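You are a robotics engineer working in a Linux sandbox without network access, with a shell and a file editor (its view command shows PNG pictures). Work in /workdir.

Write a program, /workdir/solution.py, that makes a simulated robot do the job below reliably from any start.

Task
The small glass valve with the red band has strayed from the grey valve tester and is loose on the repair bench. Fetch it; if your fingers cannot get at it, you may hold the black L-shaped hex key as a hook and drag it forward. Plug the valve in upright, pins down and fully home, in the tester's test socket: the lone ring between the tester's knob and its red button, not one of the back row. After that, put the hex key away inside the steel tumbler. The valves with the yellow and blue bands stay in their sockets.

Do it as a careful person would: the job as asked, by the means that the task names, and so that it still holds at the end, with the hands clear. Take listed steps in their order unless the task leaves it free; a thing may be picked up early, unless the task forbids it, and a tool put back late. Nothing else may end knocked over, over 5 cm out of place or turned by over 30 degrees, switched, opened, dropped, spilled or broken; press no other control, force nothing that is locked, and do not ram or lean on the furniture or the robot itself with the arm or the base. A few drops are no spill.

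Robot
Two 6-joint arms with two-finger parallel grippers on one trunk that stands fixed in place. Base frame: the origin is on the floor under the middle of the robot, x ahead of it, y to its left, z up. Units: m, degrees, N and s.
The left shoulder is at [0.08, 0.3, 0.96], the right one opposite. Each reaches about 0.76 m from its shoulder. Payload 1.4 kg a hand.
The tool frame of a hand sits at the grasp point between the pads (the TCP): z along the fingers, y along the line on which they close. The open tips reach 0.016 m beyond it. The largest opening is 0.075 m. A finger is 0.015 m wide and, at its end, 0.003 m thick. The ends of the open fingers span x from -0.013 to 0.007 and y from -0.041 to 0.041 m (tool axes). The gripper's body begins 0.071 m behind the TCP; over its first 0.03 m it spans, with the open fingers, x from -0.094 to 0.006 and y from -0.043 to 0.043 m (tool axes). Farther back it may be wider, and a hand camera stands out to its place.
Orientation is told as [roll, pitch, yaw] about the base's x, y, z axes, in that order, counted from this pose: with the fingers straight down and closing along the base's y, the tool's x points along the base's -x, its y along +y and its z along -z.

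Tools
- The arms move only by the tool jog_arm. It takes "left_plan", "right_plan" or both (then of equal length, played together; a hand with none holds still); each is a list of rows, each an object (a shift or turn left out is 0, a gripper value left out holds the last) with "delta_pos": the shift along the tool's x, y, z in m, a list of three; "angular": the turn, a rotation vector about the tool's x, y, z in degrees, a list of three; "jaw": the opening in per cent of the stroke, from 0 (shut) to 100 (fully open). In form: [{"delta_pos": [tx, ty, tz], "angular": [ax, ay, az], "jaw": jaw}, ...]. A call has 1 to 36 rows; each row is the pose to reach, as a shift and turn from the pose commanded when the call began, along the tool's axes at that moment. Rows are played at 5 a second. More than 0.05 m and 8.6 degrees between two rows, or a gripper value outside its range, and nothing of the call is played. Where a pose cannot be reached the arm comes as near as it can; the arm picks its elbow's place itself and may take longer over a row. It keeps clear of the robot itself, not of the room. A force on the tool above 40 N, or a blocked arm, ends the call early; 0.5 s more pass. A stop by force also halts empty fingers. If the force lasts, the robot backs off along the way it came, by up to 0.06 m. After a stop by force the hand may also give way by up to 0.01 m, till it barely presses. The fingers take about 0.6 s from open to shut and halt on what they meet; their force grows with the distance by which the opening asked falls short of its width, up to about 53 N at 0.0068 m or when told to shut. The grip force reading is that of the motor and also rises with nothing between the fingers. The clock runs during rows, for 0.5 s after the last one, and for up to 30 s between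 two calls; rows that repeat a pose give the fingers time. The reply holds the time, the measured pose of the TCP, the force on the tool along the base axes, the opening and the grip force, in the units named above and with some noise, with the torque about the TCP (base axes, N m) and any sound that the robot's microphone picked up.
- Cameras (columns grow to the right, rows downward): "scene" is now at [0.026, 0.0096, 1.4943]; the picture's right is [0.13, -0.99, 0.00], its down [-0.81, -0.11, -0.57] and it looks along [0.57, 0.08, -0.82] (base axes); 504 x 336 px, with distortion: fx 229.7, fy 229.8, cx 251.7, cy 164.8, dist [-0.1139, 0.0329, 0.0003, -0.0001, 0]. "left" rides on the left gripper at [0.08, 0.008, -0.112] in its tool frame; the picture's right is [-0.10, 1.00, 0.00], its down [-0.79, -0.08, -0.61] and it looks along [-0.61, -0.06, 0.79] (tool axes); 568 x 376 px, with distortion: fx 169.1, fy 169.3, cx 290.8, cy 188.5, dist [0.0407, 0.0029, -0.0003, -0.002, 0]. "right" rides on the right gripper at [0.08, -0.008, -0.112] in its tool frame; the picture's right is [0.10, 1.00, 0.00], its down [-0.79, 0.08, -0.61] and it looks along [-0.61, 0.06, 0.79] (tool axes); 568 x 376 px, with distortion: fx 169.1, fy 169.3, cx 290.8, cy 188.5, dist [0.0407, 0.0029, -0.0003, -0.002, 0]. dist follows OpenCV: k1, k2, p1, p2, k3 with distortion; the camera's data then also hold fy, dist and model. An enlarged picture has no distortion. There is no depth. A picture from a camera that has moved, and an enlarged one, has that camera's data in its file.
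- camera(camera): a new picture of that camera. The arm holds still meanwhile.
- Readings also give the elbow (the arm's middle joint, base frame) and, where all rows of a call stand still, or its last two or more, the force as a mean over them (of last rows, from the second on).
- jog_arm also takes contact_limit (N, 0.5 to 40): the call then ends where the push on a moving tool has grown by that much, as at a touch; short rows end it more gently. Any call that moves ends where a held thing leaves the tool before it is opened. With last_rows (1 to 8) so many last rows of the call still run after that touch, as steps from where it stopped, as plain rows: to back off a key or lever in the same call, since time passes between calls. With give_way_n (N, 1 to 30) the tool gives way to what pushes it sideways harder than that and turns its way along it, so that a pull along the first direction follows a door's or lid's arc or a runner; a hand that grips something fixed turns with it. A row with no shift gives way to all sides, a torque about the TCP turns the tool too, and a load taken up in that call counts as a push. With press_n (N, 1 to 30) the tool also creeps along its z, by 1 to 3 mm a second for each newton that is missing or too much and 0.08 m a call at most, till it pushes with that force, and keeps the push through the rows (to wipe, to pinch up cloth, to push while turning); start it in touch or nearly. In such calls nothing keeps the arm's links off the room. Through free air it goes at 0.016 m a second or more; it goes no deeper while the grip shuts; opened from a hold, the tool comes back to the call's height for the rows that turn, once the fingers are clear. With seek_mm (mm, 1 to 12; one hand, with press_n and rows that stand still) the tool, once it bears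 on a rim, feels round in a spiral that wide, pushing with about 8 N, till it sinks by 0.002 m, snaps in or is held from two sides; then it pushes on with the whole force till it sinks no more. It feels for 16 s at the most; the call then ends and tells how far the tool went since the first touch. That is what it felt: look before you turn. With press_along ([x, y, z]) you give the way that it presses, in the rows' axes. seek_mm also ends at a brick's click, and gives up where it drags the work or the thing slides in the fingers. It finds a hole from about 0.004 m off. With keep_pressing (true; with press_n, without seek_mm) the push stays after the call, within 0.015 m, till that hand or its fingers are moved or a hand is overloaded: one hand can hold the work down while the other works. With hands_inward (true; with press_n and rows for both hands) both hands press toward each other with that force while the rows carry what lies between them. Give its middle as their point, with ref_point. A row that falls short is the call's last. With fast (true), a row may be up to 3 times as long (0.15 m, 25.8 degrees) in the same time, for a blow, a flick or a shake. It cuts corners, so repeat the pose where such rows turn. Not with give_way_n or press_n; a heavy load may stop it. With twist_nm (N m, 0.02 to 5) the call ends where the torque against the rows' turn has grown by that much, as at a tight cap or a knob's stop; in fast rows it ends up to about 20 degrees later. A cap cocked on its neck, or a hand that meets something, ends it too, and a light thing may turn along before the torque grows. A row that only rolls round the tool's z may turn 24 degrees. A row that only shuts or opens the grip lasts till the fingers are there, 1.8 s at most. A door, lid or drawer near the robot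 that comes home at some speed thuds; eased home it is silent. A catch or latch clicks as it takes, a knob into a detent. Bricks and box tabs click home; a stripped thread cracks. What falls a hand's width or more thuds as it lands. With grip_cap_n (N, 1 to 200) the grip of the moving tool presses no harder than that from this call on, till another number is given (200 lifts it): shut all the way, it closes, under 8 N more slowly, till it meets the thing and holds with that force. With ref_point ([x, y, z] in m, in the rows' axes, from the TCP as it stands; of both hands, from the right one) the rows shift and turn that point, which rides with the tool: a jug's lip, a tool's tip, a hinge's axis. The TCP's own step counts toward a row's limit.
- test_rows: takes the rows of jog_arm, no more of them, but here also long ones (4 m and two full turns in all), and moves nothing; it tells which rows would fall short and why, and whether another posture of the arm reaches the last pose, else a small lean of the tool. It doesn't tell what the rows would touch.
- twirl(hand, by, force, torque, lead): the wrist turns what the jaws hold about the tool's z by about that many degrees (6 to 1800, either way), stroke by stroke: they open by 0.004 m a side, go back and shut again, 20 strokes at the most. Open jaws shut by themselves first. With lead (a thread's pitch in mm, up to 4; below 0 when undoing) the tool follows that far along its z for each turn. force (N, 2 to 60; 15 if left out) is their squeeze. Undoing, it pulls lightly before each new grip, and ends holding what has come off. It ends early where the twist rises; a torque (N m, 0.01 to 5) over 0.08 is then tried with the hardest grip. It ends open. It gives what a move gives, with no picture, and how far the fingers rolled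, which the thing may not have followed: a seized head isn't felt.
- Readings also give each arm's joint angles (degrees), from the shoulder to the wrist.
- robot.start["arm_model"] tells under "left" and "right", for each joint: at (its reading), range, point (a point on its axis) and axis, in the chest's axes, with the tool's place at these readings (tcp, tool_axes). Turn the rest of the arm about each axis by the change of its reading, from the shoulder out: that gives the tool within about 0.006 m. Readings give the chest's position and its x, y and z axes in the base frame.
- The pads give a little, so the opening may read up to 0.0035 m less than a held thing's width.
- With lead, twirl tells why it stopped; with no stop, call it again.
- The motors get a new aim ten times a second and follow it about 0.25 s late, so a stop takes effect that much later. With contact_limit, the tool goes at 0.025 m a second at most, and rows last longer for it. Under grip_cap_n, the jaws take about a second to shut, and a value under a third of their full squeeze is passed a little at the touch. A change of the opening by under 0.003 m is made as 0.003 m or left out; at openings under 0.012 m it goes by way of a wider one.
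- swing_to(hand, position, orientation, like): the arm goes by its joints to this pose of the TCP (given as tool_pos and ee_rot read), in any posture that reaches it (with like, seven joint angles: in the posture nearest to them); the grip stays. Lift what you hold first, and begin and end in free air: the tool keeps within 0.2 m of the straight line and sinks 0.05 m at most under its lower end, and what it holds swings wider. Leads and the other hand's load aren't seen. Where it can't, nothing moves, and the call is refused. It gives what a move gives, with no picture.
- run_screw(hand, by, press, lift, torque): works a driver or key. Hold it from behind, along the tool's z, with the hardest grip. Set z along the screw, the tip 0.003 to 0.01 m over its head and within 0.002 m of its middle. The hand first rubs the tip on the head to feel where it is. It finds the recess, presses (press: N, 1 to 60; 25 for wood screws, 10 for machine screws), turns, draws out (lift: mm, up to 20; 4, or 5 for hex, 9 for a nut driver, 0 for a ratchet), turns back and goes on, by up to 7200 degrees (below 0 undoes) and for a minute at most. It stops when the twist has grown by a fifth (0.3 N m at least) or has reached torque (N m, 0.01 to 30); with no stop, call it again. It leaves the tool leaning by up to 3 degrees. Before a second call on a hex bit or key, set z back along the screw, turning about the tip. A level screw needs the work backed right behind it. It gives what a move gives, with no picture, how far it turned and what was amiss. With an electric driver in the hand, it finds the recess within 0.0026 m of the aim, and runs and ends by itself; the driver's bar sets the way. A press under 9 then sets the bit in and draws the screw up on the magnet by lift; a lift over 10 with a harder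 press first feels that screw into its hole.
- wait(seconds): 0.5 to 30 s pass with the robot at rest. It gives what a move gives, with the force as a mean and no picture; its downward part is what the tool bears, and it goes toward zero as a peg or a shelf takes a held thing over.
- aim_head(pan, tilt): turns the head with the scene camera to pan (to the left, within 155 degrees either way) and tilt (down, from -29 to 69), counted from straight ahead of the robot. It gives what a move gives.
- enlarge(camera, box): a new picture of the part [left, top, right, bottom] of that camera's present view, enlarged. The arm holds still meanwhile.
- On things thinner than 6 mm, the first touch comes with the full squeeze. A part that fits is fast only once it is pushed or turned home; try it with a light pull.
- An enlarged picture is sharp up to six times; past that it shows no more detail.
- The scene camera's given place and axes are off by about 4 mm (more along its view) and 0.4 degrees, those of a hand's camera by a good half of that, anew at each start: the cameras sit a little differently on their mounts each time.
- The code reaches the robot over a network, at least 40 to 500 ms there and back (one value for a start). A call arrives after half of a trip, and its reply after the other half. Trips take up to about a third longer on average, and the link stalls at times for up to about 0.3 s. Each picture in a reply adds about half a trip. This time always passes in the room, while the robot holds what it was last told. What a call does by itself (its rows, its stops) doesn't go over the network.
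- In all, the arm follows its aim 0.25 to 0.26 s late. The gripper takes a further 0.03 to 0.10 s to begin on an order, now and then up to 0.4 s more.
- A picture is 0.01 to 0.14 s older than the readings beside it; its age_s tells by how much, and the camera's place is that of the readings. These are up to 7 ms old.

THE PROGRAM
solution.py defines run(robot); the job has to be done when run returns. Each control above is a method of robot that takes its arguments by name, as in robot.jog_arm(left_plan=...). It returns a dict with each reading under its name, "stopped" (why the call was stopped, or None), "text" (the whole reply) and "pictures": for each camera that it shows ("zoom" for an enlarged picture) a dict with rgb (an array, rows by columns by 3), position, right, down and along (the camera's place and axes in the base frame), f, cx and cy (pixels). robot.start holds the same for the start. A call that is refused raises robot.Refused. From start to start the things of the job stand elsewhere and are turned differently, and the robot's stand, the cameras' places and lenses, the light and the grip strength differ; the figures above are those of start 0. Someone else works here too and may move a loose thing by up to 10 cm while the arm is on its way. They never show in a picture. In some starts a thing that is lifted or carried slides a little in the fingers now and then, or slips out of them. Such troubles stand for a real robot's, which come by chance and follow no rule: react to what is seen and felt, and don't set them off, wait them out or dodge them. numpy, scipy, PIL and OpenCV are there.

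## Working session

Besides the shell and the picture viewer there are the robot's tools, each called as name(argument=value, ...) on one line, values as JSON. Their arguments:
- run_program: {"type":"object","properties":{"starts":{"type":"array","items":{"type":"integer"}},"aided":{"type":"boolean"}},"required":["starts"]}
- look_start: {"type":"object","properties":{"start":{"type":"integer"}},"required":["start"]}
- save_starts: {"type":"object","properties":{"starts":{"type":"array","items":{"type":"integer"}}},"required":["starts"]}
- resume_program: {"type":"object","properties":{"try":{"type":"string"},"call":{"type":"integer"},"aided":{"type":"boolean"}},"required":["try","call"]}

Start 0 reads:
t: 0.0
left_tool_pos: [0.3983, 0.2983, 0.8843]
left_ee_rot: [-0.4, -0.3, -0.4]
left_ft_force: [0.1, -0.3, 0.0]
left_wrist_torque: [-0.01, 0.0, 0.05]
left_gripper_width: 0.075
left_grip_force: 0.0
left_joint angles: [0.1, 26.8, 0.0, 93.3, 59.6, 89.6, -0.3]
left_elbow: [0.1991, 0.2999, 1.1961]
right_tool_pos: [0.3979, -0.3026, 0.8845]
right_ee_rot: [-0.3, -0.2, 0.1]
right_ft_force: [0.1, -0.1, 0.6]
right_wrist_torque: [-0.02, 0.01, 0.02]
right_gripper_width: 0.075
right_grip_force: 0.0
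right_joint angles: [-0.3, 26.8, 0.0, 93.3, 59.7, 90.3, -0.3]
right_elbow: [0.1989, -0.301, 1.1958]
chest position: [0.0001, -0.0001, 0.9599]
chest axes: [[1.0, 0.0, 0.0], [0.0, 1.0, 0.0], [0.0, 0.0, 1.0]]
head pan, tilt: [7.6, 55.2]
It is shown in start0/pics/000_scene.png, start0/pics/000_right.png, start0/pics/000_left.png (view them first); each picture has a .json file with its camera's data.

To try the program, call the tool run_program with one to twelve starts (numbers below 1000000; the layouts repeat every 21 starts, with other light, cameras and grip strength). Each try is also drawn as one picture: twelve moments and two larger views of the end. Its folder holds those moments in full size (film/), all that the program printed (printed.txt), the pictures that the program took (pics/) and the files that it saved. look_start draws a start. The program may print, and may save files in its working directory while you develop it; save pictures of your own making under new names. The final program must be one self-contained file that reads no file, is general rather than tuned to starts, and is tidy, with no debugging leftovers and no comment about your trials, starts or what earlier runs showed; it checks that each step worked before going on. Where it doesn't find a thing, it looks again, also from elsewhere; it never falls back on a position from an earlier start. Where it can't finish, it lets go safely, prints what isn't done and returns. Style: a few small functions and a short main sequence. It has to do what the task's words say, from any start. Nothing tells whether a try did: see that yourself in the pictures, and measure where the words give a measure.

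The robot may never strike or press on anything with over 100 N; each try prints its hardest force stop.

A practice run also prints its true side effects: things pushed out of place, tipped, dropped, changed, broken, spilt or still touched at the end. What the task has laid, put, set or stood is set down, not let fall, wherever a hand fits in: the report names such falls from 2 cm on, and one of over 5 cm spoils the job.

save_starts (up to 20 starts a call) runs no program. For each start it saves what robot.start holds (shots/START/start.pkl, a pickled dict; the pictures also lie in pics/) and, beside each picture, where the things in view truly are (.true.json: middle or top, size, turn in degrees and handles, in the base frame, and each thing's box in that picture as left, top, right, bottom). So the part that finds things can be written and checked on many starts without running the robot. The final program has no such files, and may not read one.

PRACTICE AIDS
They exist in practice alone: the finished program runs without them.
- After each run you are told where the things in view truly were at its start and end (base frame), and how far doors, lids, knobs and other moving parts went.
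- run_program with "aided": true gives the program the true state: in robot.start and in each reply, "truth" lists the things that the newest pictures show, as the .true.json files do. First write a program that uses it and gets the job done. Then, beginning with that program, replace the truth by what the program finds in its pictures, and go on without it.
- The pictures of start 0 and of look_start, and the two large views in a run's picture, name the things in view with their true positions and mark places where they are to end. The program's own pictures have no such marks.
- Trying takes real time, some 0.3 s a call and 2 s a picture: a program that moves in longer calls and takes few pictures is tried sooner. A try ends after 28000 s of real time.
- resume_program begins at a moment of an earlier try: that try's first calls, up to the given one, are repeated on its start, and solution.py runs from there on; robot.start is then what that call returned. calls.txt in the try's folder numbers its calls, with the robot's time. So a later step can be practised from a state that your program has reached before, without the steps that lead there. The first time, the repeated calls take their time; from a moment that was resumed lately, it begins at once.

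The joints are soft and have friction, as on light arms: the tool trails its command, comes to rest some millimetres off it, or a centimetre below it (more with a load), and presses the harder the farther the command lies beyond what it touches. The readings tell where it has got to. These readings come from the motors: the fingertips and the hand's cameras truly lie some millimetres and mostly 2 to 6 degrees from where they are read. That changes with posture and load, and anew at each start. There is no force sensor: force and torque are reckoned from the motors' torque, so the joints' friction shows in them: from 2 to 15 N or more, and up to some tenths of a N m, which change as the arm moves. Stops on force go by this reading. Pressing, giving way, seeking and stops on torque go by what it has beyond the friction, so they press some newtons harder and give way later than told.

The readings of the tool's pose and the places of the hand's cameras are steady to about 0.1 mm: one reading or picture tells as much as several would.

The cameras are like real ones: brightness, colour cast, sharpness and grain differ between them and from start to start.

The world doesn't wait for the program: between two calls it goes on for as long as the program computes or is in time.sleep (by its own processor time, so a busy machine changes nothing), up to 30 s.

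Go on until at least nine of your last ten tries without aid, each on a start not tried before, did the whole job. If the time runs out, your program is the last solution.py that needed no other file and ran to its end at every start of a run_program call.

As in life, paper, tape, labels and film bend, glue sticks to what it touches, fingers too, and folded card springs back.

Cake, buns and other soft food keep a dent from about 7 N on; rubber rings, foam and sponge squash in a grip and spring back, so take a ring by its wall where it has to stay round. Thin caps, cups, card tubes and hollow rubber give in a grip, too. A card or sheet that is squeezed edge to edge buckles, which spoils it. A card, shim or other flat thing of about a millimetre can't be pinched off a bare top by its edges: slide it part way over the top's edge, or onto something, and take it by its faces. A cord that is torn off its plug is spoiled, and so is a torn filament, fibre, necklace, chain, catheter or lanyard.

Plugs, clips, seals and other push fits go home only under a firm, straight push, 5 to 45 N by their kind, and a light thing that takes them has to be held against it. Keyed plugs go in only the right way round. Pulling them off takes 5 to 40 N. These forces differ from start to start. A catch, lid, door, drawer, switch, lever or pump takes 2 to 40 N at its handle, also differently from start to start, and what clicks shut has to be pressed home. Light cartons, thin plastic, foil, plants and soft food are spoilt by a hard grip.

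```bash
cd /workdir; ls -laR . | head -50; cat start0/pics/*.json; nproc; free -g; python3 -c "import cv2, numpy, scipy; print(cv2.__version__, numpy.__version__, scipy.__version__)"; pip list 2>/dev/null
```

```text
.:
total 16
drwxr-xr-x  4 agent agent 4096 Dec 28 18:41 .
drwxr-xr-x 22 root  root  4096 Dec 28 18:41 ..
drwxr-xr-x  2 agent agent 4096 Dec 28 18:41 pics
drwxr-xr-x  3 agent agent 4096 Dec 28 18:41 start0

./pics:
total 8
drwxr-xr-x 2 agent agent 4096 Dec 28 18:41 .
drwxr-xr-x 4 agent agent 4096 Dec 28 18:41 ..

./start0:
total 12
drwxr-xr-x 3 agent agent 4096 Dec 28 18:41 .
drwxr-xr-x 4 agent agent 4096 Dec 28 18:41 ..
drwxr-xr-x 2 agent agent 4096 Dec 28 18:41 pics

./start0/pics:
total 912
drwxr-xr-x 2 agent agent   4096 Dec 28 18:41 .
drwxr-xr-x 3 agent agent   4096 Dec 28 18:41 ..
-rw-r--r-- 1 agent agent    277 Jan  1  1970 000_left.json
-rw-r--r-- 1 agent agent 325313 Jan  1  1970 000_left.png
-rw-r--r-- 1 agent agent    276 Jan  1  1970 000_right.json
-rw-r--r-- 1 agent agent 308901 Jan  1  1970 000_right.png
-rw-r--r-- 1 agent agent    276 Jan  1  1970 000_scene.json
-rw-r--r-- 1 agent agent 273655 Jan  1  1970 000_scene.png
{"position": [0.3177, 0.3085, 0.9951], "right": [0.1055, 0.9944, -0.006], "down": [0.7831, -0.0794, 0.6168], "along": [0.6129, -0.0698, -0.7871], "f": 169.1, "cx": 290.8, "cy": 188.5, "fy": 169.3, "dist": [0.0407, 0.0029, -0.0003, -0.002, 0], "model": "radial", "age_s": 0.035}{"position": [0.3173, -0.3096, 0.9962], "right": [-0.0978, 0.9952, -0.005], "down": [0.785, 0.0803, 0.6143], "along": [0.6117, 0.0562, -0.7891], "f": 169.1, "cx": 290.8, "cy": 188.5, "fy": 169.3, "dist": [0.0407, 0.0029, -0.0003, -0.002, 0], "model": "radial", "age_s": 0.018}{"position": [0.026, 0.0096, 1.4943], "right": [0.1329, -0.9911, 0.0], "down": [-0.8143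, -0.1092, -0.5701], "along": [0.5651, 0.0758, -0.8216], "f": 229.7, "cx": 251.7, "cy": 164.8, "fy": 229.8, "dist": [-0.1139, 0.0329, 0.0003, -0.0001, 0], "model": "radial", "age_s": 0.024}2
               total        used        free      shared  buff/cache   available
Mem:               3           0           3           0           0           3
Swap:              0           0           0
4.12.0 2.3.5 1.16.1
```

View /workdir/start0/pics/000_scene.png

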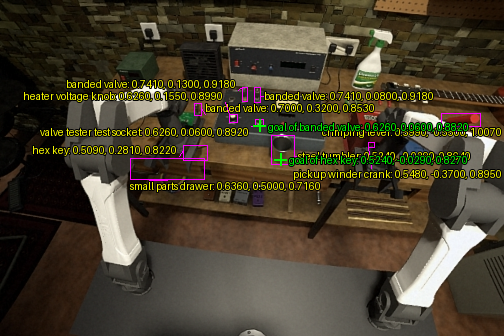

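View /workdir/start0/pics/000_right.png

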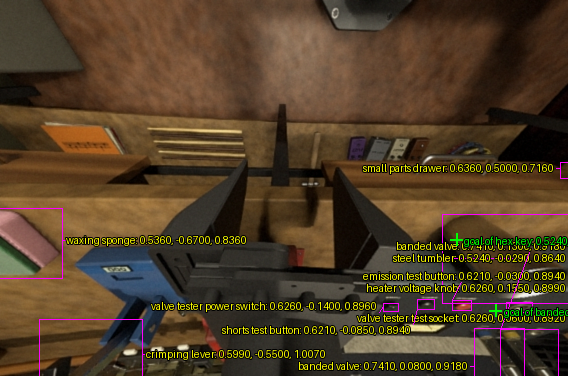

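View /workdir/start0/pics/000_left.png

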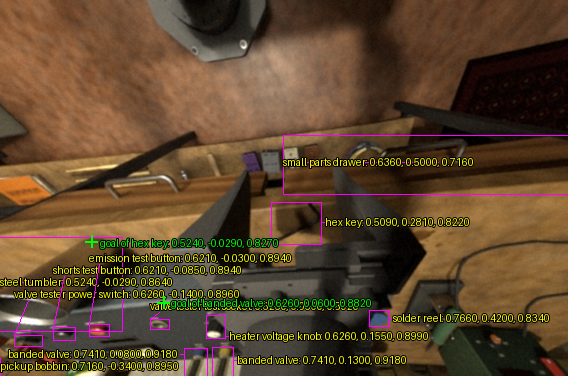

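save_starts(starts=[0,1,2,3,4,5,6,7,8,9,10,11,12,13,14,15,16,17,18,19])

```text
shots/0: start.pkl, pics/000_scene.true.json, pics/000_right.true.json, pics/000_left.true.json
shots/1: start.pkl, pics/000_scene.true.json, pics/000_right.true.json, pics/000_left.true.json
start 2: the simulator could not run this start; take another
shots/3: start.pkl, pics/000_scene.true.json, pics/000_right.true.json, pics/000_left.true.json
shots/4: start.pkl, pics/000_scene.true.json, pics/000_right.true.json, pics/000_left.true.json
shots/5: start.pkl, pics/000_scene.true.json, pics/000_right.true.json, pics/000_left.true.json
shots/6: start.pkl, pics/000_scene.true.json, pics/000_right.true.json, pics/000_left.true.json
shots/7: start.pkl, pics/000_scene.true.json, pics/000_right.true.json, pics/000_left.true.json
shots/8: start.pkl, pics/000_scene.true.json, pics/000_right.true.json, pics/000_left.true.json
shots/9: start.pkl, pics/000_scene.true.json, pics/000_right.true.json, pics/000_left.true.json
shots/10: start.pkl, pics/000_scene.true.json, pics/000_right.true.json, pics/000_left.true.json
shots/11: start.pkl, pics/000_scene.true.json, pics/000_right.true.json, pics/000_left.true.json
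shots/12: start.pkl, pics/000_scene.true.json, pics/000_right.true.json, pics/000_left.true.json
shots/13: start.pkl, pics/000_scene.true.json, pics/000_right.true.json, pics/000_left.true.json
shots/14: start.pkl, pics/000_scene.true.json, pics/000_right.true.json, pics/000_left.true.json
shots/15: start.pkl, pics/000_scene.true.json, pics/000_right.true.json, pics/000_left.true.json
shots/16: start.pkl, pics/000_scene.true.json, pics/000_right.true.json, pics/000_left.true.json
shots/17: start.pkl, pics/000_scene.true.json, pics/000_right.true.json, pics/000_left.true.json
shots/18: start.pkl, pics/000_scene.true.json, pics/000_right.true.json, pics/000_left.true.json
shots/19: start.pkl, pics/000_scene.true.json, pics/000_right.true.json, pics/000_left.true.json
```

```bash
cd /workdir; ls shots/0 shots/0/pics; cat shots/0/pics/000_scene.true.json; python3 -c "
import pickle
s=pickle.load(open('shots/0/start.pkl','rb'))
for k,v in s.items():
    if k=='pictures':
        for c,p in v.items(): print(c,{a:(b if a!='rgb' else b.shape) for a,b in p.items()})
    else: print(k,':',v)
"
```

```text
shots/0:
pics
start.pkl

shots/0/pics:
000_left.json
000_left.png
000_left.true.json
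000_right.json
000_right.png
000_right.true.json
000_scene.json
000_scene.png
000_scene.true.json
{"time_s": 0.0, "things": [{"name": "banded valve", "centre": [0.7, 0.32, 0.853], "size": [0.021, 0.021, 0.066], "yaw": 0.0, "tilt": 0, "foot_top_z": [0.82, 0.886], "box": [194, 103, 201, 115]}, {"name": "valve tester test socket", "centre": [0.626, 0.06, 0.892], "size": [0.026, 0.026, 0.003], "yaw": -90.0, "tilt": 0, "foot_top_z": [0.89, 0.893], "box": [255, 119, 263, 125]}, {"name": "hex key", "centre": [0.509, 0.281, 0.822], "size": [0.095, 0.036, 0.005], "yaw": 118.0, "tilt": 0, "foot_top_z": [0.82, 0.825], "handles": [[0.527, 0.28, 0.822]], "box": [183, 145, 207, 160]}, {"name": "steel tumbler", "centre": [0.524, -0.029, 0.864], "size": [0.076, 0.074, 0.087], "yaw": 42.0, "tilt": 0, "foot_top_z": [0.82, 0.907], "box": [271, 135, 294, 164]}, {"name": "pickup winder crank", "centre": [0.548, -0.37, 0.895], "handles": [[0.531, -0.388, 0.895]], "moves": "turns", "axis": [1.0, 0.0, 0.0], "pivot": [0.566, -0.34, 0.895], "now": 0.0, "shut_open": [0.0, 360.0], "box": [368, 142, 374, 147]}, {"name": "heater voltage knob", "centre": [0.626, 0.155, 0.899], "handles": [[0.626, 0.155, 0.903]], "moves": "turns", "axis": [0.0, 0.0, -1.0], "pivot": [0.626, 0.155, 0.89], "now": 0.0, "shut_open": [0.0, 120.0], "box": [229, 114, 237, 122]}, {"name": "valve tester power switch", "centre": [0.626, -0.14, 0.896], "handles": [[0.619, -0.14, 0.899]], "moves": "turns", "axis": [0.0, -1.0, 0.0], "pivot": [0.626, -0.14, 0.895], "now": -7.0, "shut_open": [-7.0, 7.0]}, {"name": "shorts test button", "centre": [0.621, -0.085, 0.894], "handles": [[0.621, -0.085, 0.897]], "moves": "slides", "axis": [0.0, 0.0, -1.0], "now": -0.0, "shut_open": [0.0, 0.003]}, {"name": "pickup bobbin", "centre": [0.716, -0.34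, 0.895], "moves": "turns", "axis": [1.0, 0.0, 0.0], "pivot": [0.706, -0.34, 0.895], "now": 0.0, "shut_open": [0.0, 360.0]}, {"name": "crimping lever", "centre": [0.599, -0.55, 1.007], "handles": [[0.561, -0.55, 1.053]], "moves": "turns", "axis": [0.0, -1.0, 0.0], "pivot": [0.696, -0.55, 0.892], "now": -50.0, "shut_open": [-50.0, 3.0], "box": [441, 113, 480, 126]}, {"name": "emission test button", "centre": [0.621, -0.03, 0.894], "handles": [[0.621, -0.03, 0.897]], "moves": "slides", "axis": [0.0, 0.0, -1.0], "now": -0.0, "shut_open": [0.0, 0.003]}, {"name": "small parts drawer", "centre": [0.636, 0.5, 0.716], "handles": [[0.45, 0.5, 0.73]], "moves": "slides", "axis": [-1.0, 0.0, 0.0], "now": 0.0, "shut_open": [0.0, 0.3], "box": [130, 158, 204, 179]}, {"name": "banded valve", "centre": [0.741, 0.13, 0.918], "size": [0.021, 0.021, 0.066], "yaw": -90.0, "tilt": 0, "foot_top_z": [0.885, 0.951], "box": [242, 87, 247, 101]}, {"name": "solder reel", "centre": [0.766, 0.42, 0.834], "size": [0.054, 0.054, 0.028], "yaw": 0.0, "tilt": 0, "foot_top_z": [0.82, 0.848]}, {"name": "waxing sponge", "centre": [0.536, -0.67, 0.836], "corners": [[0.497, -0.633, 0.823], [0.487, -0.692, 0.837], [0.575, -0.707, 0.849], [0.585, -0.648, 0.823]], "top_z": 0.852}, {"name": "banded valve", "centre": [0.741, 0.08, 0.918], "size": [0.021, 0.021, 0.066], "yaw": -90.0, "tilt": 0, "foot_top_z": [0.885, 0.951], "box": [254, 87, 260, 102]}]}stopped : None
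text : t: 0.0
left_tool_pos: [0.3983, 0.2983, 0.8843]
left_ee_rot: [-0.4, -0.3, -0.4]
left_ft_force: [0.1, -0.3, 0.0]
left_wrist_torque: [-0.01, 0.0, 0.05]
left_gripper_width: 0.075
left_grip_force: 0.0
left_joint angles: [0.1, 26.8, 0.0, 93.3, 59.6, 89.6, -0.3]
left_elbow: [0.1991, 0.2999, 1.1961]
right_tool_pos: [0.3979, -0.3026, 0.8845]
right_ee_rot: [-0.3, -0.2, 0.1]
right_ft_force: [0.1, -0.1, 0.6]
right_wrist_torque: [-0.02, 0.01, 0.02]
right_gripper_width: 0.075
right_grip_force: 0.0
right_joint angles: [-0.3, 26.8, 0.0, 93.3, 59.7, 90.3, -0.3]
right_elbow: [0.1989, -0.301, 1.1958]
chest position: [0.0001, -0.0001, 0.9599]
chest axes: [[1.0, 0.0, 0.0], [0.0, 1.0, 0.0], [0.0, 0.0, 1.0]]
head pan, tilt: [7.6, 55.2]
t : 0.0
left_tool_pos : [0.3983, 0.2983, 0.8843]
left_ee_rot : [-0.4, -0.3, -0.4]
left_ft_force : [0.1, -0.3, 0.0]
left_wrist_torque : [-0.01, 0.0, 0.05]
left_gripper_width : 0.075
left_grip_force : 0.0
left_joint angles : [0.1, 26.8, 0.0, 93.3, 59.6, 89.6, -0.3]
left_elbow : [0.1991, 0.2999, 1.1961]
right_tool_pos : [0.3979, -0.3026, 0.8845]
right_ee_rot : [-0.3, -0.2, 0.1]
right_ft_force : [0.1, -0.1, 0.6]
right_wrist_torque : [-0.02, 0.01, 0.02]
right_gripper_width : 0.075
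right_grip_force : 0.0
right_joint angles : [-0.3, 26.8, 0.0, 93.3, 59.7, 90.3, -0.3]
right_elbow : [0.1989, -0.301, 1.1958]
chest position : [0.0001, -0.0001, 0.9599]
chest axes : [[1.0, 0.0, 0.0], [0.0, 1.0, 0.0], [0.0, 0.0, 1.0]]
head pan, tilt : [7.6, 55.2]
scene {'position': array([0.026 , 0.0096, 1.4943]), 'right': array([ 0.1329, -0.9911,  0.    ]), 'down': array([-0.8143, -0.1092, -0.5701]), 'along': array([ 0.5651,  0.0758, -0.8216]), 'f': 229.7, 'cx': 251.7, 'cy': 164.8, 'fy': 229.8, 'dist': array([-1.139e-01,  3.290e-02,  3.000e-04, -1.000e-04,  0.000e+00]), 'model': 'radial', 'age_s': 0.024, 'rgb': (336, 504, 3)}
right {'position': array([ 0.3173, -0.3096,  0.9962]), 'right': array([-0.0978,  0.9952, -0.005 ]), 'down': array([0.785 , 0.0803, 0.6143]), 'along': array([ 0.6117,  0.0562, -0.7891]), 'f': 169.1, 'cx': 290.8, 'cy': 188.5, 'fy': 169.3, 'dist': array([ 0.0407,  0.0029, -0.0003, -0.002 ,  0.    ]), 'model': 'radial', 'age_s': 0.018, 'rgb': (376, 568, 3)}
left {'position': array([0.3177, 0.3085, 0.9951]), 'right': array([ 0.1055,  0.9944, -0.006 ]), 'down': array([ 0.7831, -0.0794,  0.6168]), 'along': array([ 0.6129, -0.0698, -0.7871]), 'f': 169.1, 'cx': 290.8, 'cy': 188.5, 'fy': 169.3, 'dist': array([ 0.0407,  0.0029, -0.0003, -0.002 ,  0.    ]), 'model': 'radial', 'age_s': 0.035, 'rgb': (376, 568, 3)}
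arm_model : {'left': {'at': [0.13, 26.77, 0.0, 93.35, 59.56, 89.59, -0.28], 'range': [[-148.0, 173.0], [-88.0, 118.0], [0.0, 0.0], [2.0, 175.0], [-88.0, 88.0], [2.0, 178.0], [-118.0, 118.0]], 'point': [[0.06, 0.3, -0.0409], [0.08, 0.2999, 0.0], [0.08, 0.2999, 0.0], [0.1989, 0.2997, 0.2357], [0.4409, 0.2991, 0.1647], [0.4809, 0.2991, 0.0909], [0.4416, 0.2989, 0.0554]], 'axis': [[0.0, 0.0, -1.0], [0.0022, 1.0, 0.0], [0.0, 0.0, 0.0], [0.0022, 1.0, 0.0], [0.0022, 1.0, 0.0], [1.0, -0.0022, 0.0058], [-0.0058, 0.0071, 1.0]], 'slides': [False, False, False, False, False, False, False], 'tcp': [0.3983, 0.2983, -0.0758], 'tool_axes': [[-1.0, 0.007, -0.0058], [0.0071, 1.0, -0.0071], [0.0058, -0.0071, -1.0]]}, 'right': {'at': [-0.26, 26.75, 0.0, 93.33, 59.71, 90.3, -0.35], 'range': [[-148.0, 173.0], [-88.0, 118.0], [0.0, 0.0], [2.0, 175.0], [-88.0, 88.0], [2.0, 178.0], [-118.0, 118.0]], 'point': [[0.06, -0.3, -0.0409], [0.08, -0.3001, 0.0], [0.08, -0.3001, 0.0], [0.1988, -0.3006, 0.2357], [0.4409, -0.3017, 0.1648], [0.4807, -0.3019, 0.091], [0.4413, -0.3019, 0.0555]], 'axis': [[0.0, 0.0, 1.0], [0.0046, 1.0, 0.0], [0.0, 0.0, 0.0], [0.0046, 1.0, 0.0], [0.0046, 1.0, 0.0], [-1.0, 0.0046, -0.0035], [0.0035, -0.0053, -1.0]], 'slides': [False, False, False, False, False, False, False], 'tcp': [0.3978, -0.3027, -0.0756], 'tool_axes': [[-1.0, -0.0015, -0.0035], [-0.0015, 1.0, -0.0053], [0.0035, -0.0053, -1.0]]}}
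```

save_starts(starts=[20,23,21,44])

```text
shots/20: start.pkl, pics/000_scene.true.json, pics/000_right.true.json, pics/000_left.true.json
start 23: the simulator could not run this start; take another
shots/21: start.pkl, pics/000_scene.true.json, pics/000_right.true.json, pics/000_left.true.json
shots/44: start.pkl, pics/000_scene.true.json, pics/000_right.true.json, pics/000_left.true.json
```

```bash
cd /workdir; mkdir -p dev; cat > dev/tab.py <<'E'
import json,glob,pickle,os
for s in sorted(int(x) for x in os.listdir('shots')):
    f=f'shots/{s}/pics/000_scene.true.json'
    if not os.path.exists(f): continue
    T={}
    for c in ['scene','left','right']:
        for t in json.load(open(f'shots/{s}/pics/000_{c}.true.json'))['things']:
            T[(t['name'],tuple(t.get('centre',[])))]=t
    st=pickle.load(open(f'shots/{s}/start.pkl','rb'))
    print('==',s,st['head pan, tilt'],st['left_tool_pos'],st['right_tool_pos'],st['chest position'])
    for (n,c),t in sorted(T.items()):
        if n in('banded valve','hex key','steel tumbler','valve tester test socket','heater voltage knob','emission test button'):
            print('   ',n,c,t.get('size'),t.get('yaw'),t.get('tilt'),t.get('foot_top_z'),t.get('handles'))
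E
python3 dev/tab.py
python3 - <<'E'
import cv2,pickle,numpy as np,os
ims=[]
for s in sorted(int(x) for x in os.listdir('/workdir/shots')):
    try: st=pickle.load(open(f'/workdir/shots/{s}/start.pkl','rb'))
    except: continue
    im=st['pictures']['scene']['rgb'][:,:,::-1].copy()
    print(s,im.shape)
    im=cv2.resize(im[20:220,100:400],None,fx=3,fy=3,interpolation=cv2.INTER_CUBIC)
    cv2.putText(im,str(s),(10,30),0,1,(0,255,255),2)
    ims.append(im)
while len(ims)%4: ims.append(ims[0]*0)
for k in range(0,len(ims),4):
    cv2.imwrite(f'/workdir/dev/m{k//4}.png',np.vstack([np.hstack(ims[k:k+2]),np.hstack(ims[k+2:k+4])]))
E
```

```text
== 0 [7.6, 55.2] [0.3983, 0.2983, 0.8843] [0.3979, -0.3026, 0.8845] [0.0001, -0.0001, 0.9599]
    banded valve (0.7, 0.32, 0.853) [0.021, 0.021, 0.066] 0.0 0 [0.82, 0.886] None
    banded valve (0.741, 0.08, 0.918) [0.021, 0.021, 0.066] -90.0 0 [0.885, 0.951] None
    banded valve (0.741, 0.13, 0.918) [0.021, 0.021, 0.066] -90.0 0 [0.885, 0.951] None
    emission test button (0.621, -0.03, 0.894) None None None None [[0.621, -0.03, 0.897]]
    heater voltage knob (0.626, 0.155, 0.899) None None None None [[0.626, 0.155, 0.903]]
    hex key (0.509, 0.281, 0.822) [0.095, 0.036, 0.005] 118.0 0 [0.82, 0.825] [[0.527, 0.28, 0.822]]
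    steel tumbler (0.524, -0.029, 0.864) [0.076, 0.074, 0.087] 42.0 0 [0.82, 0.907] None
    valve tester test socket (0.626, 0.06, 0.892) [0.026, 0.026, 0.003] -90.0 0 [0.89, 0.893] None
== 1 [-0.4, 54.9] [0.3999, 0.2991, 0.8851] [0.3983, -0.2994, 0.8846] [-0.0001, 0.0, 0.96]
    banded valve (0.7, 0.32, 0.853) [0.021, 0.021, 0.066] 0.0 0 [0.82, 0.886] None
    banded valve (0.741, 0.08, 0.918) [0.021, 0.021, 0.066] -90.0 0 [0.885, 0.951] None
    banded valve (0.741, 0.13, 0.918) [0.021, 0.021, 0.066] -90.0 0 [0.885, 0.951] None
    emission test button (0.621, -0.03, 0.894) None None None None [[0.621, -0.03, 0.897]]
    heater voltage knob (0.626, 0.155, 0.899) None None None None [[0.626, 0.155, 0.903]]
    hex key (0.53, 0.216, 0.822) [0.095, 0.036, 0.005] 105.0 0 [0.82, 0.825] [[0.547, 0.211, 0.822]]
    steel tumbler (0.527, -0.068, 0.864) [0.076, 0.074, 0.087] -15.0 0 [0.82, 0.907] None
    valve tester test socket (0.626, 0.06, 0.892) [0.026, 0.026, 0.003] -90.0 0 [0.89, 0.893] None
== 3 [6.3, 46.1] [0.3985, 0.3004, 0.885] [0.3973, -0.3033, 0.8844] [0.0, 0.0, 0.9599]
    banded valve (0.7, 0.27, 0.853) [0.021, 0.021, 0.066] 0.0 0 [0.82, 0.886] None
    banded valve (0.741, 0.08, 0.918) [0.021, 0.021, 0.066] -90.0 0 [0.885, 0.951] None
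    emission test button (0.621, -0.08, 0.894) None None None None [[0.621, -0.08, 0.897]]
    heater voltage knob (0.626, 0.105, 0.899) None None None None [[0.626, 0.105, 0.903]]
    hex key (0.549, 0.212, 0.822) [0.095, 0.036, 0.005] -151.0 0 [0.82, 0.825] [[0.55, 0.23, 0.822]]
    steel tumbler (0.524, -0.13, 0.864) [0.076, 0.074, 0.087] -87.0 0 [0.82, 0.907] None
    valve tester test socket (0.626, 0.01, 0.892) [0.026, 0.026, 0.003] -90.0 0 [0.89, 0.893] None
== 4 [62.9, 41.2] [0.3935, 0.3008, 0.8914] [0.3966, -0.2996, 0.8844] [-0.0002, 0.0001, 0.9601]
    banded valve (0.269, 0.792, 0.853) [0.021, 0.021, 0.066] 45.0 0 [0.82, 0.886] None
    banded valve (0.432, 0.687, 0.918) [0.021, 0.021, 0.066] -45.0 0 [0.885, 0.951] None
    emission test button (0.46, 0.489, 0.894) None None None None [[0.46, 0.489, 0.897]]
    hex key (0.141, 0.653, 0.822) [0.095, 0.036, 0.005] 123.0 0 [0.82, 0.825] [[0.159, 0.654, 0.822]]
    steel tumbler (0.553, 0.294, 0.864) [0.076, 0.074, 0.087] 57.0 0 [0.82, 0.907] None
== 5 [21.5, 50.5] [0.3982, 0.301, 0.8838] [0.3965, -0.3012, 0.8839] [-0.0001, 0.0, 0.9602]
    banded valve (0.7, 0.32, 0.853) [0.021, 0.021, 0.066] 0.0 0 [0.82, 0.886] None
    banded valve (0.741, 0.08, 0.918) [0.021, 0.021, 0.066] -90.0 0 [0.885, 0.951] None
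    banded valve (0.741, 0.13, 0.918) [0.021, 0.021, 0.066] -90.0 0 [0.885, 0.951] None
    emission test button (0.621, -0.03, 0.894) None None None None [[0.621, -0.03, 0.897]]
    heater voltage knob (0.626, 0.155, 0.899) None None None None [[0.626, 0.155, 0.903]]
    hex key (0.536, 0.267, 0.822) [0.095, 0.036, 0.005] -42.0 0 [0.82, 0.825] [[0.519, 0.262, 0.822]]
    steel tumbler (0.509, -0.014, 0.864) [0.076, 0.074, 0.087] 176.0 0 [0.82, 0.907] None
    valve tester test socket (0.626, 0.06, 0.892) [0.026, 0.026, 0.003] -90.0 0 [0.89, 0.893] None
== 6 [50.3, 50.7] [0.086, 0.6425, 0.883] [0.3973, -0.2995, 0.8846] [-0.0002, 0.0, 0.9599]
    banded valve (0.304, 0.757, 0.853) [0.021, 0.021, 0.066] 45.0 0 [0.82, 0.886] None
    banded valve (0.467, 0.651, 0.918) [0.021, 0.021, 0.066] -45.0 0 [0.885, 0.951] None
    banded valve (0.503, 0.616, 0.918) [0.021, 0.021, 0.066] -45.0 0 [0.885, 0.951] None
    emission test button (0.496, 0.453, 0.894) None None None None [[0.496, 0.453, 0.897]]
    heater voltage knob (0.368, 0.588, 0.899) None None None None [[0.368, 0.588, 0.903]]
    hex key (0.176, 0.658, 0.822) [0.095, 0.036, 0.005] -25.0 0 [0.82, 0.825] [[0.161, 0.649, 0.822]]
    steel tumbler (0.45, 0.346, 0.864) [0.076, 0.074, 0.087] -103.0 0 [0.82, 0.907] None
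    valve tester test socket (0.436, 0.52, 0.892) [0.026, 0.026, 0.003] -45.0 0 [0.89, 0.893] None
== 7 [16.4, 46.9] [0.3975, 0.2989, 0.8857] [0.3973, -0.2972, 0.8846] [-0.0001, 0.0001, 0.96]
    banded valve (0.7, 0.32, 0.853) [0.021, 0.021, 0.066] 0.0 0 [0.82, 0.886] None
    banded valve (0.741, 0.08, 0.918) [0.021, 0.021, 0.066] -90.0 0 [0.885, 0.951] None
    banded valve (0.741, 0.13, 0.918) [0.021, 0.021, 0.066] -90.0 0 [0.885, 0.951] None
    emission test button (0.621, -0.03, 0.894) None None None None [[0.621, -0.03, 0.897]]
    heater voltage knob (0.626, 0.155, 0.899) None None None None [[0.626, 0.155, 0.903]]
    hex key (0.5, 0.259, 0.822) [0.095, 0.036, 0.005] 80.0 0 [0.82, 0.825] [[0.513, 0.247, 0.822]]
    steel tumbler (0.511, -0.115, 0.864) [0.076, 0.074, 0.087] -75.0 0 [0.82, 0.907] None
    valve tester test socket (0.626, 0.06, 0.892) [0.026, 0.026, 0.003] -90.0 0 [0.89, 0.893] None
== 8 [1.1, 42.4] [0.3946, 0.3013, 0.8962] [0.398, -0.3027, 0.8845] [-0.0001, 0.0, 0.9599]
    banded valve (0.7, 0.37, 0.853) [0.021, 0.021, 0.066] 0.0 0 [0.82, 0.886] None
    banded valve (0.741, 0.13, 0.918) [0.021, 0.021, 0.066] -90.0 0 [0.885, 0.951] None
    banded valve (0.741, 0.18, 0.918) [0.021, 0.021, 0.066] -90.0 0 [0.885, 0.951] None
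    emission test button (0.621, 0.02, 0.894) None None None None [[0.621, 0.02, 0.897]]
    heater voltage knob (0.626, 0.205, 0.899) None None None None [[0.626, 0.205, 0.903]]
    hex key (0.525, 0.423, 0.822) [0.095, 0.036, 0.005] -16.0 0 [0.82, 0.825] [[0.512, 0.411, 0.822]]
    steel tumbler (0.534, -0.186, 0.864) [0.076, 0.074, 0.087] -45.0 0 [0.82, 0.907] None
    valve tester test socket (0.626, 0.11, 0.892) [0.026, 0.026, 0.003] -90.0 0 [0.89, 0.893] None
== 9 [15.6, 47.3] [0.397, 0.3005, 0.8845] [0.3983, -0.3031, 0.8839] [-0.0, -0.0, 0.9599]
    banded valve (0.7, 0.32, 0.853) [0.021, 0.021, 0.066] 0.0 0 [0.82, 0.886] None
    banded valve (0.741, 0.08, 0.918) [0.021, 0.021, 0.066] -90.0 0 [0.885, 0.951] None
    banded valve (0.741, 0.13, 0.918) [0.021, 0.021, 0.066] -90.0 0 [0.885, 0.951] None
    emission test button (0.621, -0.03, 0.894) None None None None [[0.621, -0.03, 0.897]]
    heater voltage knob (0.626, 0.155, 0.899) None None None None [[0.626, 0.155, 0.903]]
    hex key (0.544, 0.193, 0.822) [0.095, 0.036, 0.005] -111.0 0 [0.82, 0.825] [[0.533, 0.207, 0.822]]
    steel tumbler (0.531, -0.059, 0.864) [0.076, 0.074, 0.087] -133.0 0 [0.82, 0.907] None
    valve tester test socket (0.626, 0.06, 0.892) [0.026, 0.026, 0.003] -90.0 0 [0.89, 0.893] None
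== 10 [-5.0, 47.0] [0.3994, 0.2987, 0.8859] [0.3994, -0.301, 0.8848] [-0.0, -0.0002, 0.9598]
    banded valve (0.7, 0.27, 0.853) [0.021, 0.021, 0.066] 0.0 0 [0.82, 0.886] None
    emission test button (0.621, -0.08, 0.894) None None None None [[0.621, -0.08, 0.897]]
    heater voltage knob (0.626, 0.105, 0.899) None None None None [[0.626, 0.105, 0.903]]
    hex key (0.567, 0.299, 0.822) [0.095, 0.036, 0.005] 84.0 0 [0.82, 0.825] [[0.581, 0.288, 0.822]]
    steel tumbler (0.515, -0.291, 0.864) [0.076, 0.074, 0.087] 75.0 0 [0.82, 0.907] None
    valve tester test socket (0.626, 0.01, 0.892) [0.026, 0.026, 0.003] -90.0 0 [0.89, 0.893] None
== 11 [-15.7, 55.4] [0.3989, 0.2995, 0.8852] [0.3994, -0.3026, 0.8843] [-0.0001, -0.0, 0.9598]
    banded valve (0.7, 0.12, 0.853) [0.021, 0.021, 0.066] 0.0 0 [0.82, 0.886] None
    banded valve (0.741, -0.12, 0.918) [0.021, 0.021, 0.066] -90.0 0 [0.885, 0.951] None
    banded valve (0.741, -0.07, 0.918) [0.021, 0.021, 0.066] -90.0 0 [0.885, 0.951] None
    heater voltage knob (0.626, -0.045, 0.899) None None None None [[0.626, -0.045, 0.903]]
    hex key (0.502, 0.075, 0.822) [0.095, 0.036, 0.005] 68.0 0 [0.82, 0.825] [[0.512, 0.061, 0.822]]
    steel tumbler (0.527, -0.252, 0.864) [0.076, 0.074, 0.087] 139.0 0 [0.82, 0.907] None
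    valve tester test socket (0.626, -0.14, 0.892) [0.026, 0.026, 0.003] -90.0 0 [0.89, 0.893] None
== 12 [7.6, 56.9] [0.3968, 0.2975, 0.8856] [0.3972, -0.2999, 0.8844] [-0.0, -0.0, 0.9598]
    banded valve (0.7, 0.32, 0.853) [0.021, 0.021, 0.066] 0.0 0 [0.82, 0.886] None
    banded valve (0.741, 0.08, 0.918) [0.021, 0.021, 0.066] -90.0 0 [0.885, 0.951] None
    banded valve (0.741, 0.13, 0.918) [0.021, 0.021, 0.066] -90.0 0 [0.885, 0.951] None
    emission test button (0.621, -0.03, 0.894) None None None None [[0.621, -0.03, 0.897]]
    heater voltage knob (0.626, 0.155, 0.899) None None None None [[0.626, 0.155, 0.903]]
    hex key (0.511, 0.223, 0.822) [0.095, 0.036, 0.005] 63.0 0 [0.82, 0.825] [[0.52, 0.208, 0.822]]
    steel tumbler (0.512, -0.236, 0.864) [0.076, 0.074, 0.087] -60.0 0 [0.82, 0.907] None
    valve tester test socket (0.626, 0.06, 0.892) [0.026, 0.026, 0.003] -90.0 0 [0.89, 0.893] None
== 13 [17.3, 58.0] [0.3974, 0.3002, 0.8856] [0.3981, -0.3005, 0.8845] [-0.0002, -0.0001, 0.9601]
    banded valve (0.7, 0.22, 0.853) [0.021, 0.021, 0.066] 0.0 0 [0.82, 0.886] None
    emission test button (0.621, -0.13, 0.894) None None None None [[0.621, -0.13, 0.897]]
    heater voltage knob (0.626, 0.055, 0.899) None None None None [[0.626, 0.055, 0.903]]
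    hex key (0.519, 0.067, 0.822) [0.095, 0.036, 0.005] -64.0 0 [0.82, 0.825] [[0.501, 0.069, 0.822]]
    steel tumbler (0.514, -0.151, 0.864) [0.076, 0.074, 0.087] 69.0 0 [0.82, 0.907] None
    valve tester test socket (0.626, -0.04, 0.892) [0.026, 0.026, 0.003] -90.0 0 [0.89, 0.893] None
== 14 [23.7, 50.6] [0.3975, 0.299, 0.8849] [0.3989, -0.2981, 0.8844] [-0.0, 0.0, 0.9601]
    banded valve (0.7, 0.32, 0.853) [0.021, 0.021, 0.066] 0.0 0 [0.82, 0.886] None
    banded valve (0.741, 0.08, 0.918) [0.021, 0.021, 0.066] -90.0 0 [0.885, 0.951] None
    banded valve (0.741, 0.13, 0.918) [0.021, 0.021, 0.066] -90.0 0 [0.885, 0.951] None
    emission test button (0.621, -0.03, 0.894) None None None None [[0.621, -0.03, 0.897]]
    heater voltage knob (0.626, 0.155, 0.899) None None None None [[0.626, 0.155, 0.903]]
    hex key (0.559, 0.404, 0.822) [0.095, 0.036, 0.005] 84.0 0 [0.82, 0.825] [[0.573, 0.393, 0.822]]
    steel tumbler (0.53, -0.083, 0.864) [0.076, 0.074, 0.087] -124.0 0 [0.82, 0.907] None
    valve tester test socket (0.626, 0.06, 0.892) [0.026, 0.026, 0.003] -90.0 0 [0.89, 0.893] None
== 15 [16.2, 52.2] [0.3974, 0.299, 0.8859] [0.3979, -0.3005, 0.8844] [-0.0, -0.0, 0.96]
    banded valve (0.7, 0.27, 0.853) [0.021, 0.021, 0.066] 0.0 0 [0.82, 0.886] None
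    emission test button (0.621, -0.08, 0.894) None None None None [[0.621, -0.08, 0.897]]
    heater voltage knob (0.626, 0.105, 0.899) None None None None [[0.626, 0.105, 0.903]]
    hex key (0.516, 0.218, 0.822) [0.095, 0.036, 0.005] 146.0 0 [0.82, 0.825] [[0.532, 0.225, 0.822]]
    steel tumbler (0.53, -0.086, 0.864) [0.076, 0.074, 0.087] -95.0 0 [0.82, 0.907] None
    valve tester test socket (0.626, 0.01, 0.892) [0.026, 0.026, 0.003] -90.0 0 [0.89, 0.893] None
== 16 [-1.2, 46.2] [0.3969, 0.2997, 0.8899] [0.3983, -0.2976, 0.8841] [0.0001, -0.0002, 0.9601]
    banded valve (0.7, 0.22, 0.853) [0.021, 0.021, 0.066] 0.0 0 [0.82, 0.886] None
    emission test button (0.621, -0.13, 0.894) None None None None [[0.621, -0.13, 0.897]]
    heater voltage knob (0.626, 0.055, 0.899) None None None None [[0.626, 0.055, 0.903]]
    hex key (0.549, 0.299, 0.822) [0.095, 0.036, 0.005] -119.0 0 [0.82, 0.825] [[0.54, 0.315, 0.822]]
    steel tumbler (0.53, -0.089, 0.864) [0.076, 0.074, 0.087] 135.0 0 [0.82, 0.907] None
    valve tester test socket (0.626, -0.04, 0.892) [0.026, 0.026, 0.003] -90.0 0 [0.89, 0.893] None
== 17 [-3.6, 53.1] [0.3964, 0.2988, 0.8849] [0.3978, -0.3027, 0.8848] [-0.0, 0.0001, 0.9599]
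    banded valve (0.7, 0.27, 0.853) [0.021, 0.021, 0.066] 0.0 0 [0.82, 0.886] None
    emission test button (0.621, -0.08, 0.894) None None None None [[0.621, -0.08, 0.897]]
    heater voltage knob (0.626, 0.105, 0.899) None None None None [[0.626, 0.105, 0.903]]
    hex key (0.516, 0.303, 0.822) [0.095, 0.036, 0.005] -25.0 0 [0.82, 0.825] [[0.501, 0.293, 0.822]]
    steel tumbler (0.526, -0.132, 0.864) [0.076, 0.074, 0.087] -33.0 0 [0.82, 0.907] None
    valve tester test socket (0.626, 0.01, 0.892) [0.026, 0.026, 0.003] -90.0 0 [0.89, 0.893] None
== 18 [20.5, 48.7] [0.399, 0.2974, 0.886] [0.3979, -0.2984, 0.8844] [-0.0001, 0.0, 0.9601]
    banded valve (0.7, 0.32, 0.853) [0.021, 0.021, 0.066] 0.0 0 [0.82, 0.886] None
    banded valve (0.741, 0.08, 0.918) [0.021, 0.021, 0.066] -90.0 0 [0.885, 0.951] None
    banded valve (0.741, 0.13, 0.918) [0.021, 0.021, 0.066] -90.0 0 [0.885, 0.951] None
    emission test button (0.621, -0.03, 0.894) None None None None [[0.621, -0.03, 0.897]]
    heater voltage knob (0.626, 0.155, 0.899) None None None None [[0.626, 0.155, 0.903]]
    hex key (0.574, 0.285, 0.822) [0.095, 0.036, 0.005] -85.0 0 [0.82, 0.825] [[0.558, 0.293, 0.822]]
    steel tumbler (0.532, -0.184, 0.864) [0.076, 0.074, 0.087] 77.0 0 [0.82, 0.907] None
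    valve tester test socket (0.626, 0.06, 0.892) [0.026, 0.026, 0.003] -90.0 0 [0.89, 0.893] None
== 19 [-16.1, 51.4] [0.3976, 0.3014, 0.8853] [0.3938, -0.3035, 0.884] [0.0, -0.0001, 0.96]
    banded valve (0.7, 0.12, 0.853) [0.021, 0.021, 0.066] 0.0 0 [0.82, 0.886] None
    banded valve (0.741, -0.12, 0.918) [0.021, 0.021, 0.066] -90.0 0 [0.885, 0.951] None
    emission test button (0.621, -0.23, 0.894) None None None None [[0.621, -0.23, 0.897]]
    heater voltage knob (0.626, -0.045, 0.899) None None None None [[0.626, -0.045, 0.903]]
    hex key (0.544, 0.091, 0.822) [0.095, 0.036, 0.005] 34.0 0 [0.82, 0.825] [[0.545, 0.073, 0.822]]
    steel tumbler (0.526, -0.263, 0.864) [0.076, 0.074, 0.087] 15.0 0 [0.82, 0.907] None
    valve tester test socket (0.626, -0.14, 0.892) [0.026, 0.026, 0.003] -90.0 0 [0.89, 0.893] None
== 20 [4.1, 46.2] [0.3972, 0.2997, 0.8856] [0.3976, -0.3001, 0.8843] [0.0001, -0.0, 0.9599]
    banded valve (0.7, 0.32, 0.853) [0.021, 0.021, 0.066] 0.0 0 [0.82, 0.886] None
    banded valve (0.741, 0.08, 0.918) [0.021, 0.021, 0.066] -90.0 0 [0.885, 0.951] None
    banded valve (0.741, 0.13, 0.918) [0.021, 0.021, 0.066] -90.0 0 [0.885, 0.951] None
    emission test button (0.621, -0.03, 0.894) None None None None [[0.621, -0.03, 0.897]]
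    heater voltage knob (0.626, 0.155, 0.899) None None None None [[0.626, 0.155, 0.903]]
    hex key (0.522, 0.169, 0.822) [0.095, 0.036, 0.005] 42.0 0 [0.82, 0.825] [[0.525, 0.152, 0.822]]
    steel tumbler (0.519, -0.123, 0.864) [0.076, 0.074, 0.087] 114.0 0 [0.82, 0.907] None
    valve tester test socket (0.626, 0.06, 0.892) [0.026, 0.026, 0.003] -90.0 0 [0.89, 0.893] None
== 21 [18.0, 46.7] [0.3998, 0.2978, 0.8872] [0.398, -0.3015, 0.8842] [-0.0, -0.0001, 0.9599]
    banded valve (0.7, 0.32, 0.853) [0.021, 0.021, 0.066] 0.0 0 [0.82, 0.886] None
    banded valve (0.741, 0.13, 0.918) [0.021, 0.021, 0.066] -90.0 0 [0.885, 0.951] None
    emission test button (0.621, -0.03, 0.894) None None None None [[0.621, -0.03, 0.897]]
    heater voltage knob (0.626, 0.155, 0.899) None None None None [[0.626, 0.155, 0.903]]
    hex key (0.509, 0.281, 0.822) [0.095, 0.036, 0.005] 118.0 0 [0.82, 0.825] [[0.527, 0.28, 0.822]]
    steel tumbler (0.524, -0.029, 0.864) [0.076, 0.074, 0.087] 42.0 0 [0.82, 0.907] None
    valve tester test socket (0.626, 0.06, 0.892) [0.026, 0.026, 0.003] -90.0 0 [0.89, 0.893] None
== 44 [34.2, 53.2] [0.0862, 0.6418, 0.8823] [0.3975, -0.3002, 0.8843] [-0.0, 0.0001, 0.96]
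    banded valve (0.304, 0.686, 0.853) [0.021, 0.021, 0.066] 45.0 0 [0.82, 0.886] None
    banded valve (0.467, 0.581, 0.918) [0.021, 0.021, 0.066] -45.0 0 [0.885, 0.951] None
    banded valve (0.503, 0.545, 0.918) [0.021, 0.021, 0.066] -45.0 0 [0.885, 0.951] None
    heater voltage knob (0.368, 0.517, 0.899) None None None None [[0.368, 0.517, 0.903]]
    hex key (0.209, 0.53, 0.822) [0.095, 0.036, 0.005] -71.0 0 [0.82, 0.825] [[0.191, 0.534, 0.822]]
    steel tumbler (0.598, 0.222, 0.865) [0.076, 0.074, 0.087] -75.0 4 [0.819, 0.912] None
    valve tester test socket (0.436, 0.45, 0.892) [0.026, 0.026, 0.003] -45.0 0 [0.89, 0.893] None
0 (336, 504, 3)
1 (336, 504, 3)
3 (336, 504, 3)
4 (336, 504, 3)
5 (336, 504, 3)
6 (336, 504, 3)
7 (336, 504, 3)
8 (336, 504, 3)
9 (336, 504, 3)
10 (336, 504, 3)
11 (336, 504, 3)
12 (336, 504, 3)
13 (336, 504, 3)
14 (336, 504, 3)
15 (336, 504, 3)
16 (336, 504, 3)
17 (336, 504, 3)
18 (336, 504, 3)
19 (336, 504, 3)
20 (336, 504, 3)
21 (336, 504, 3)
44 (336, 504, 3)
```

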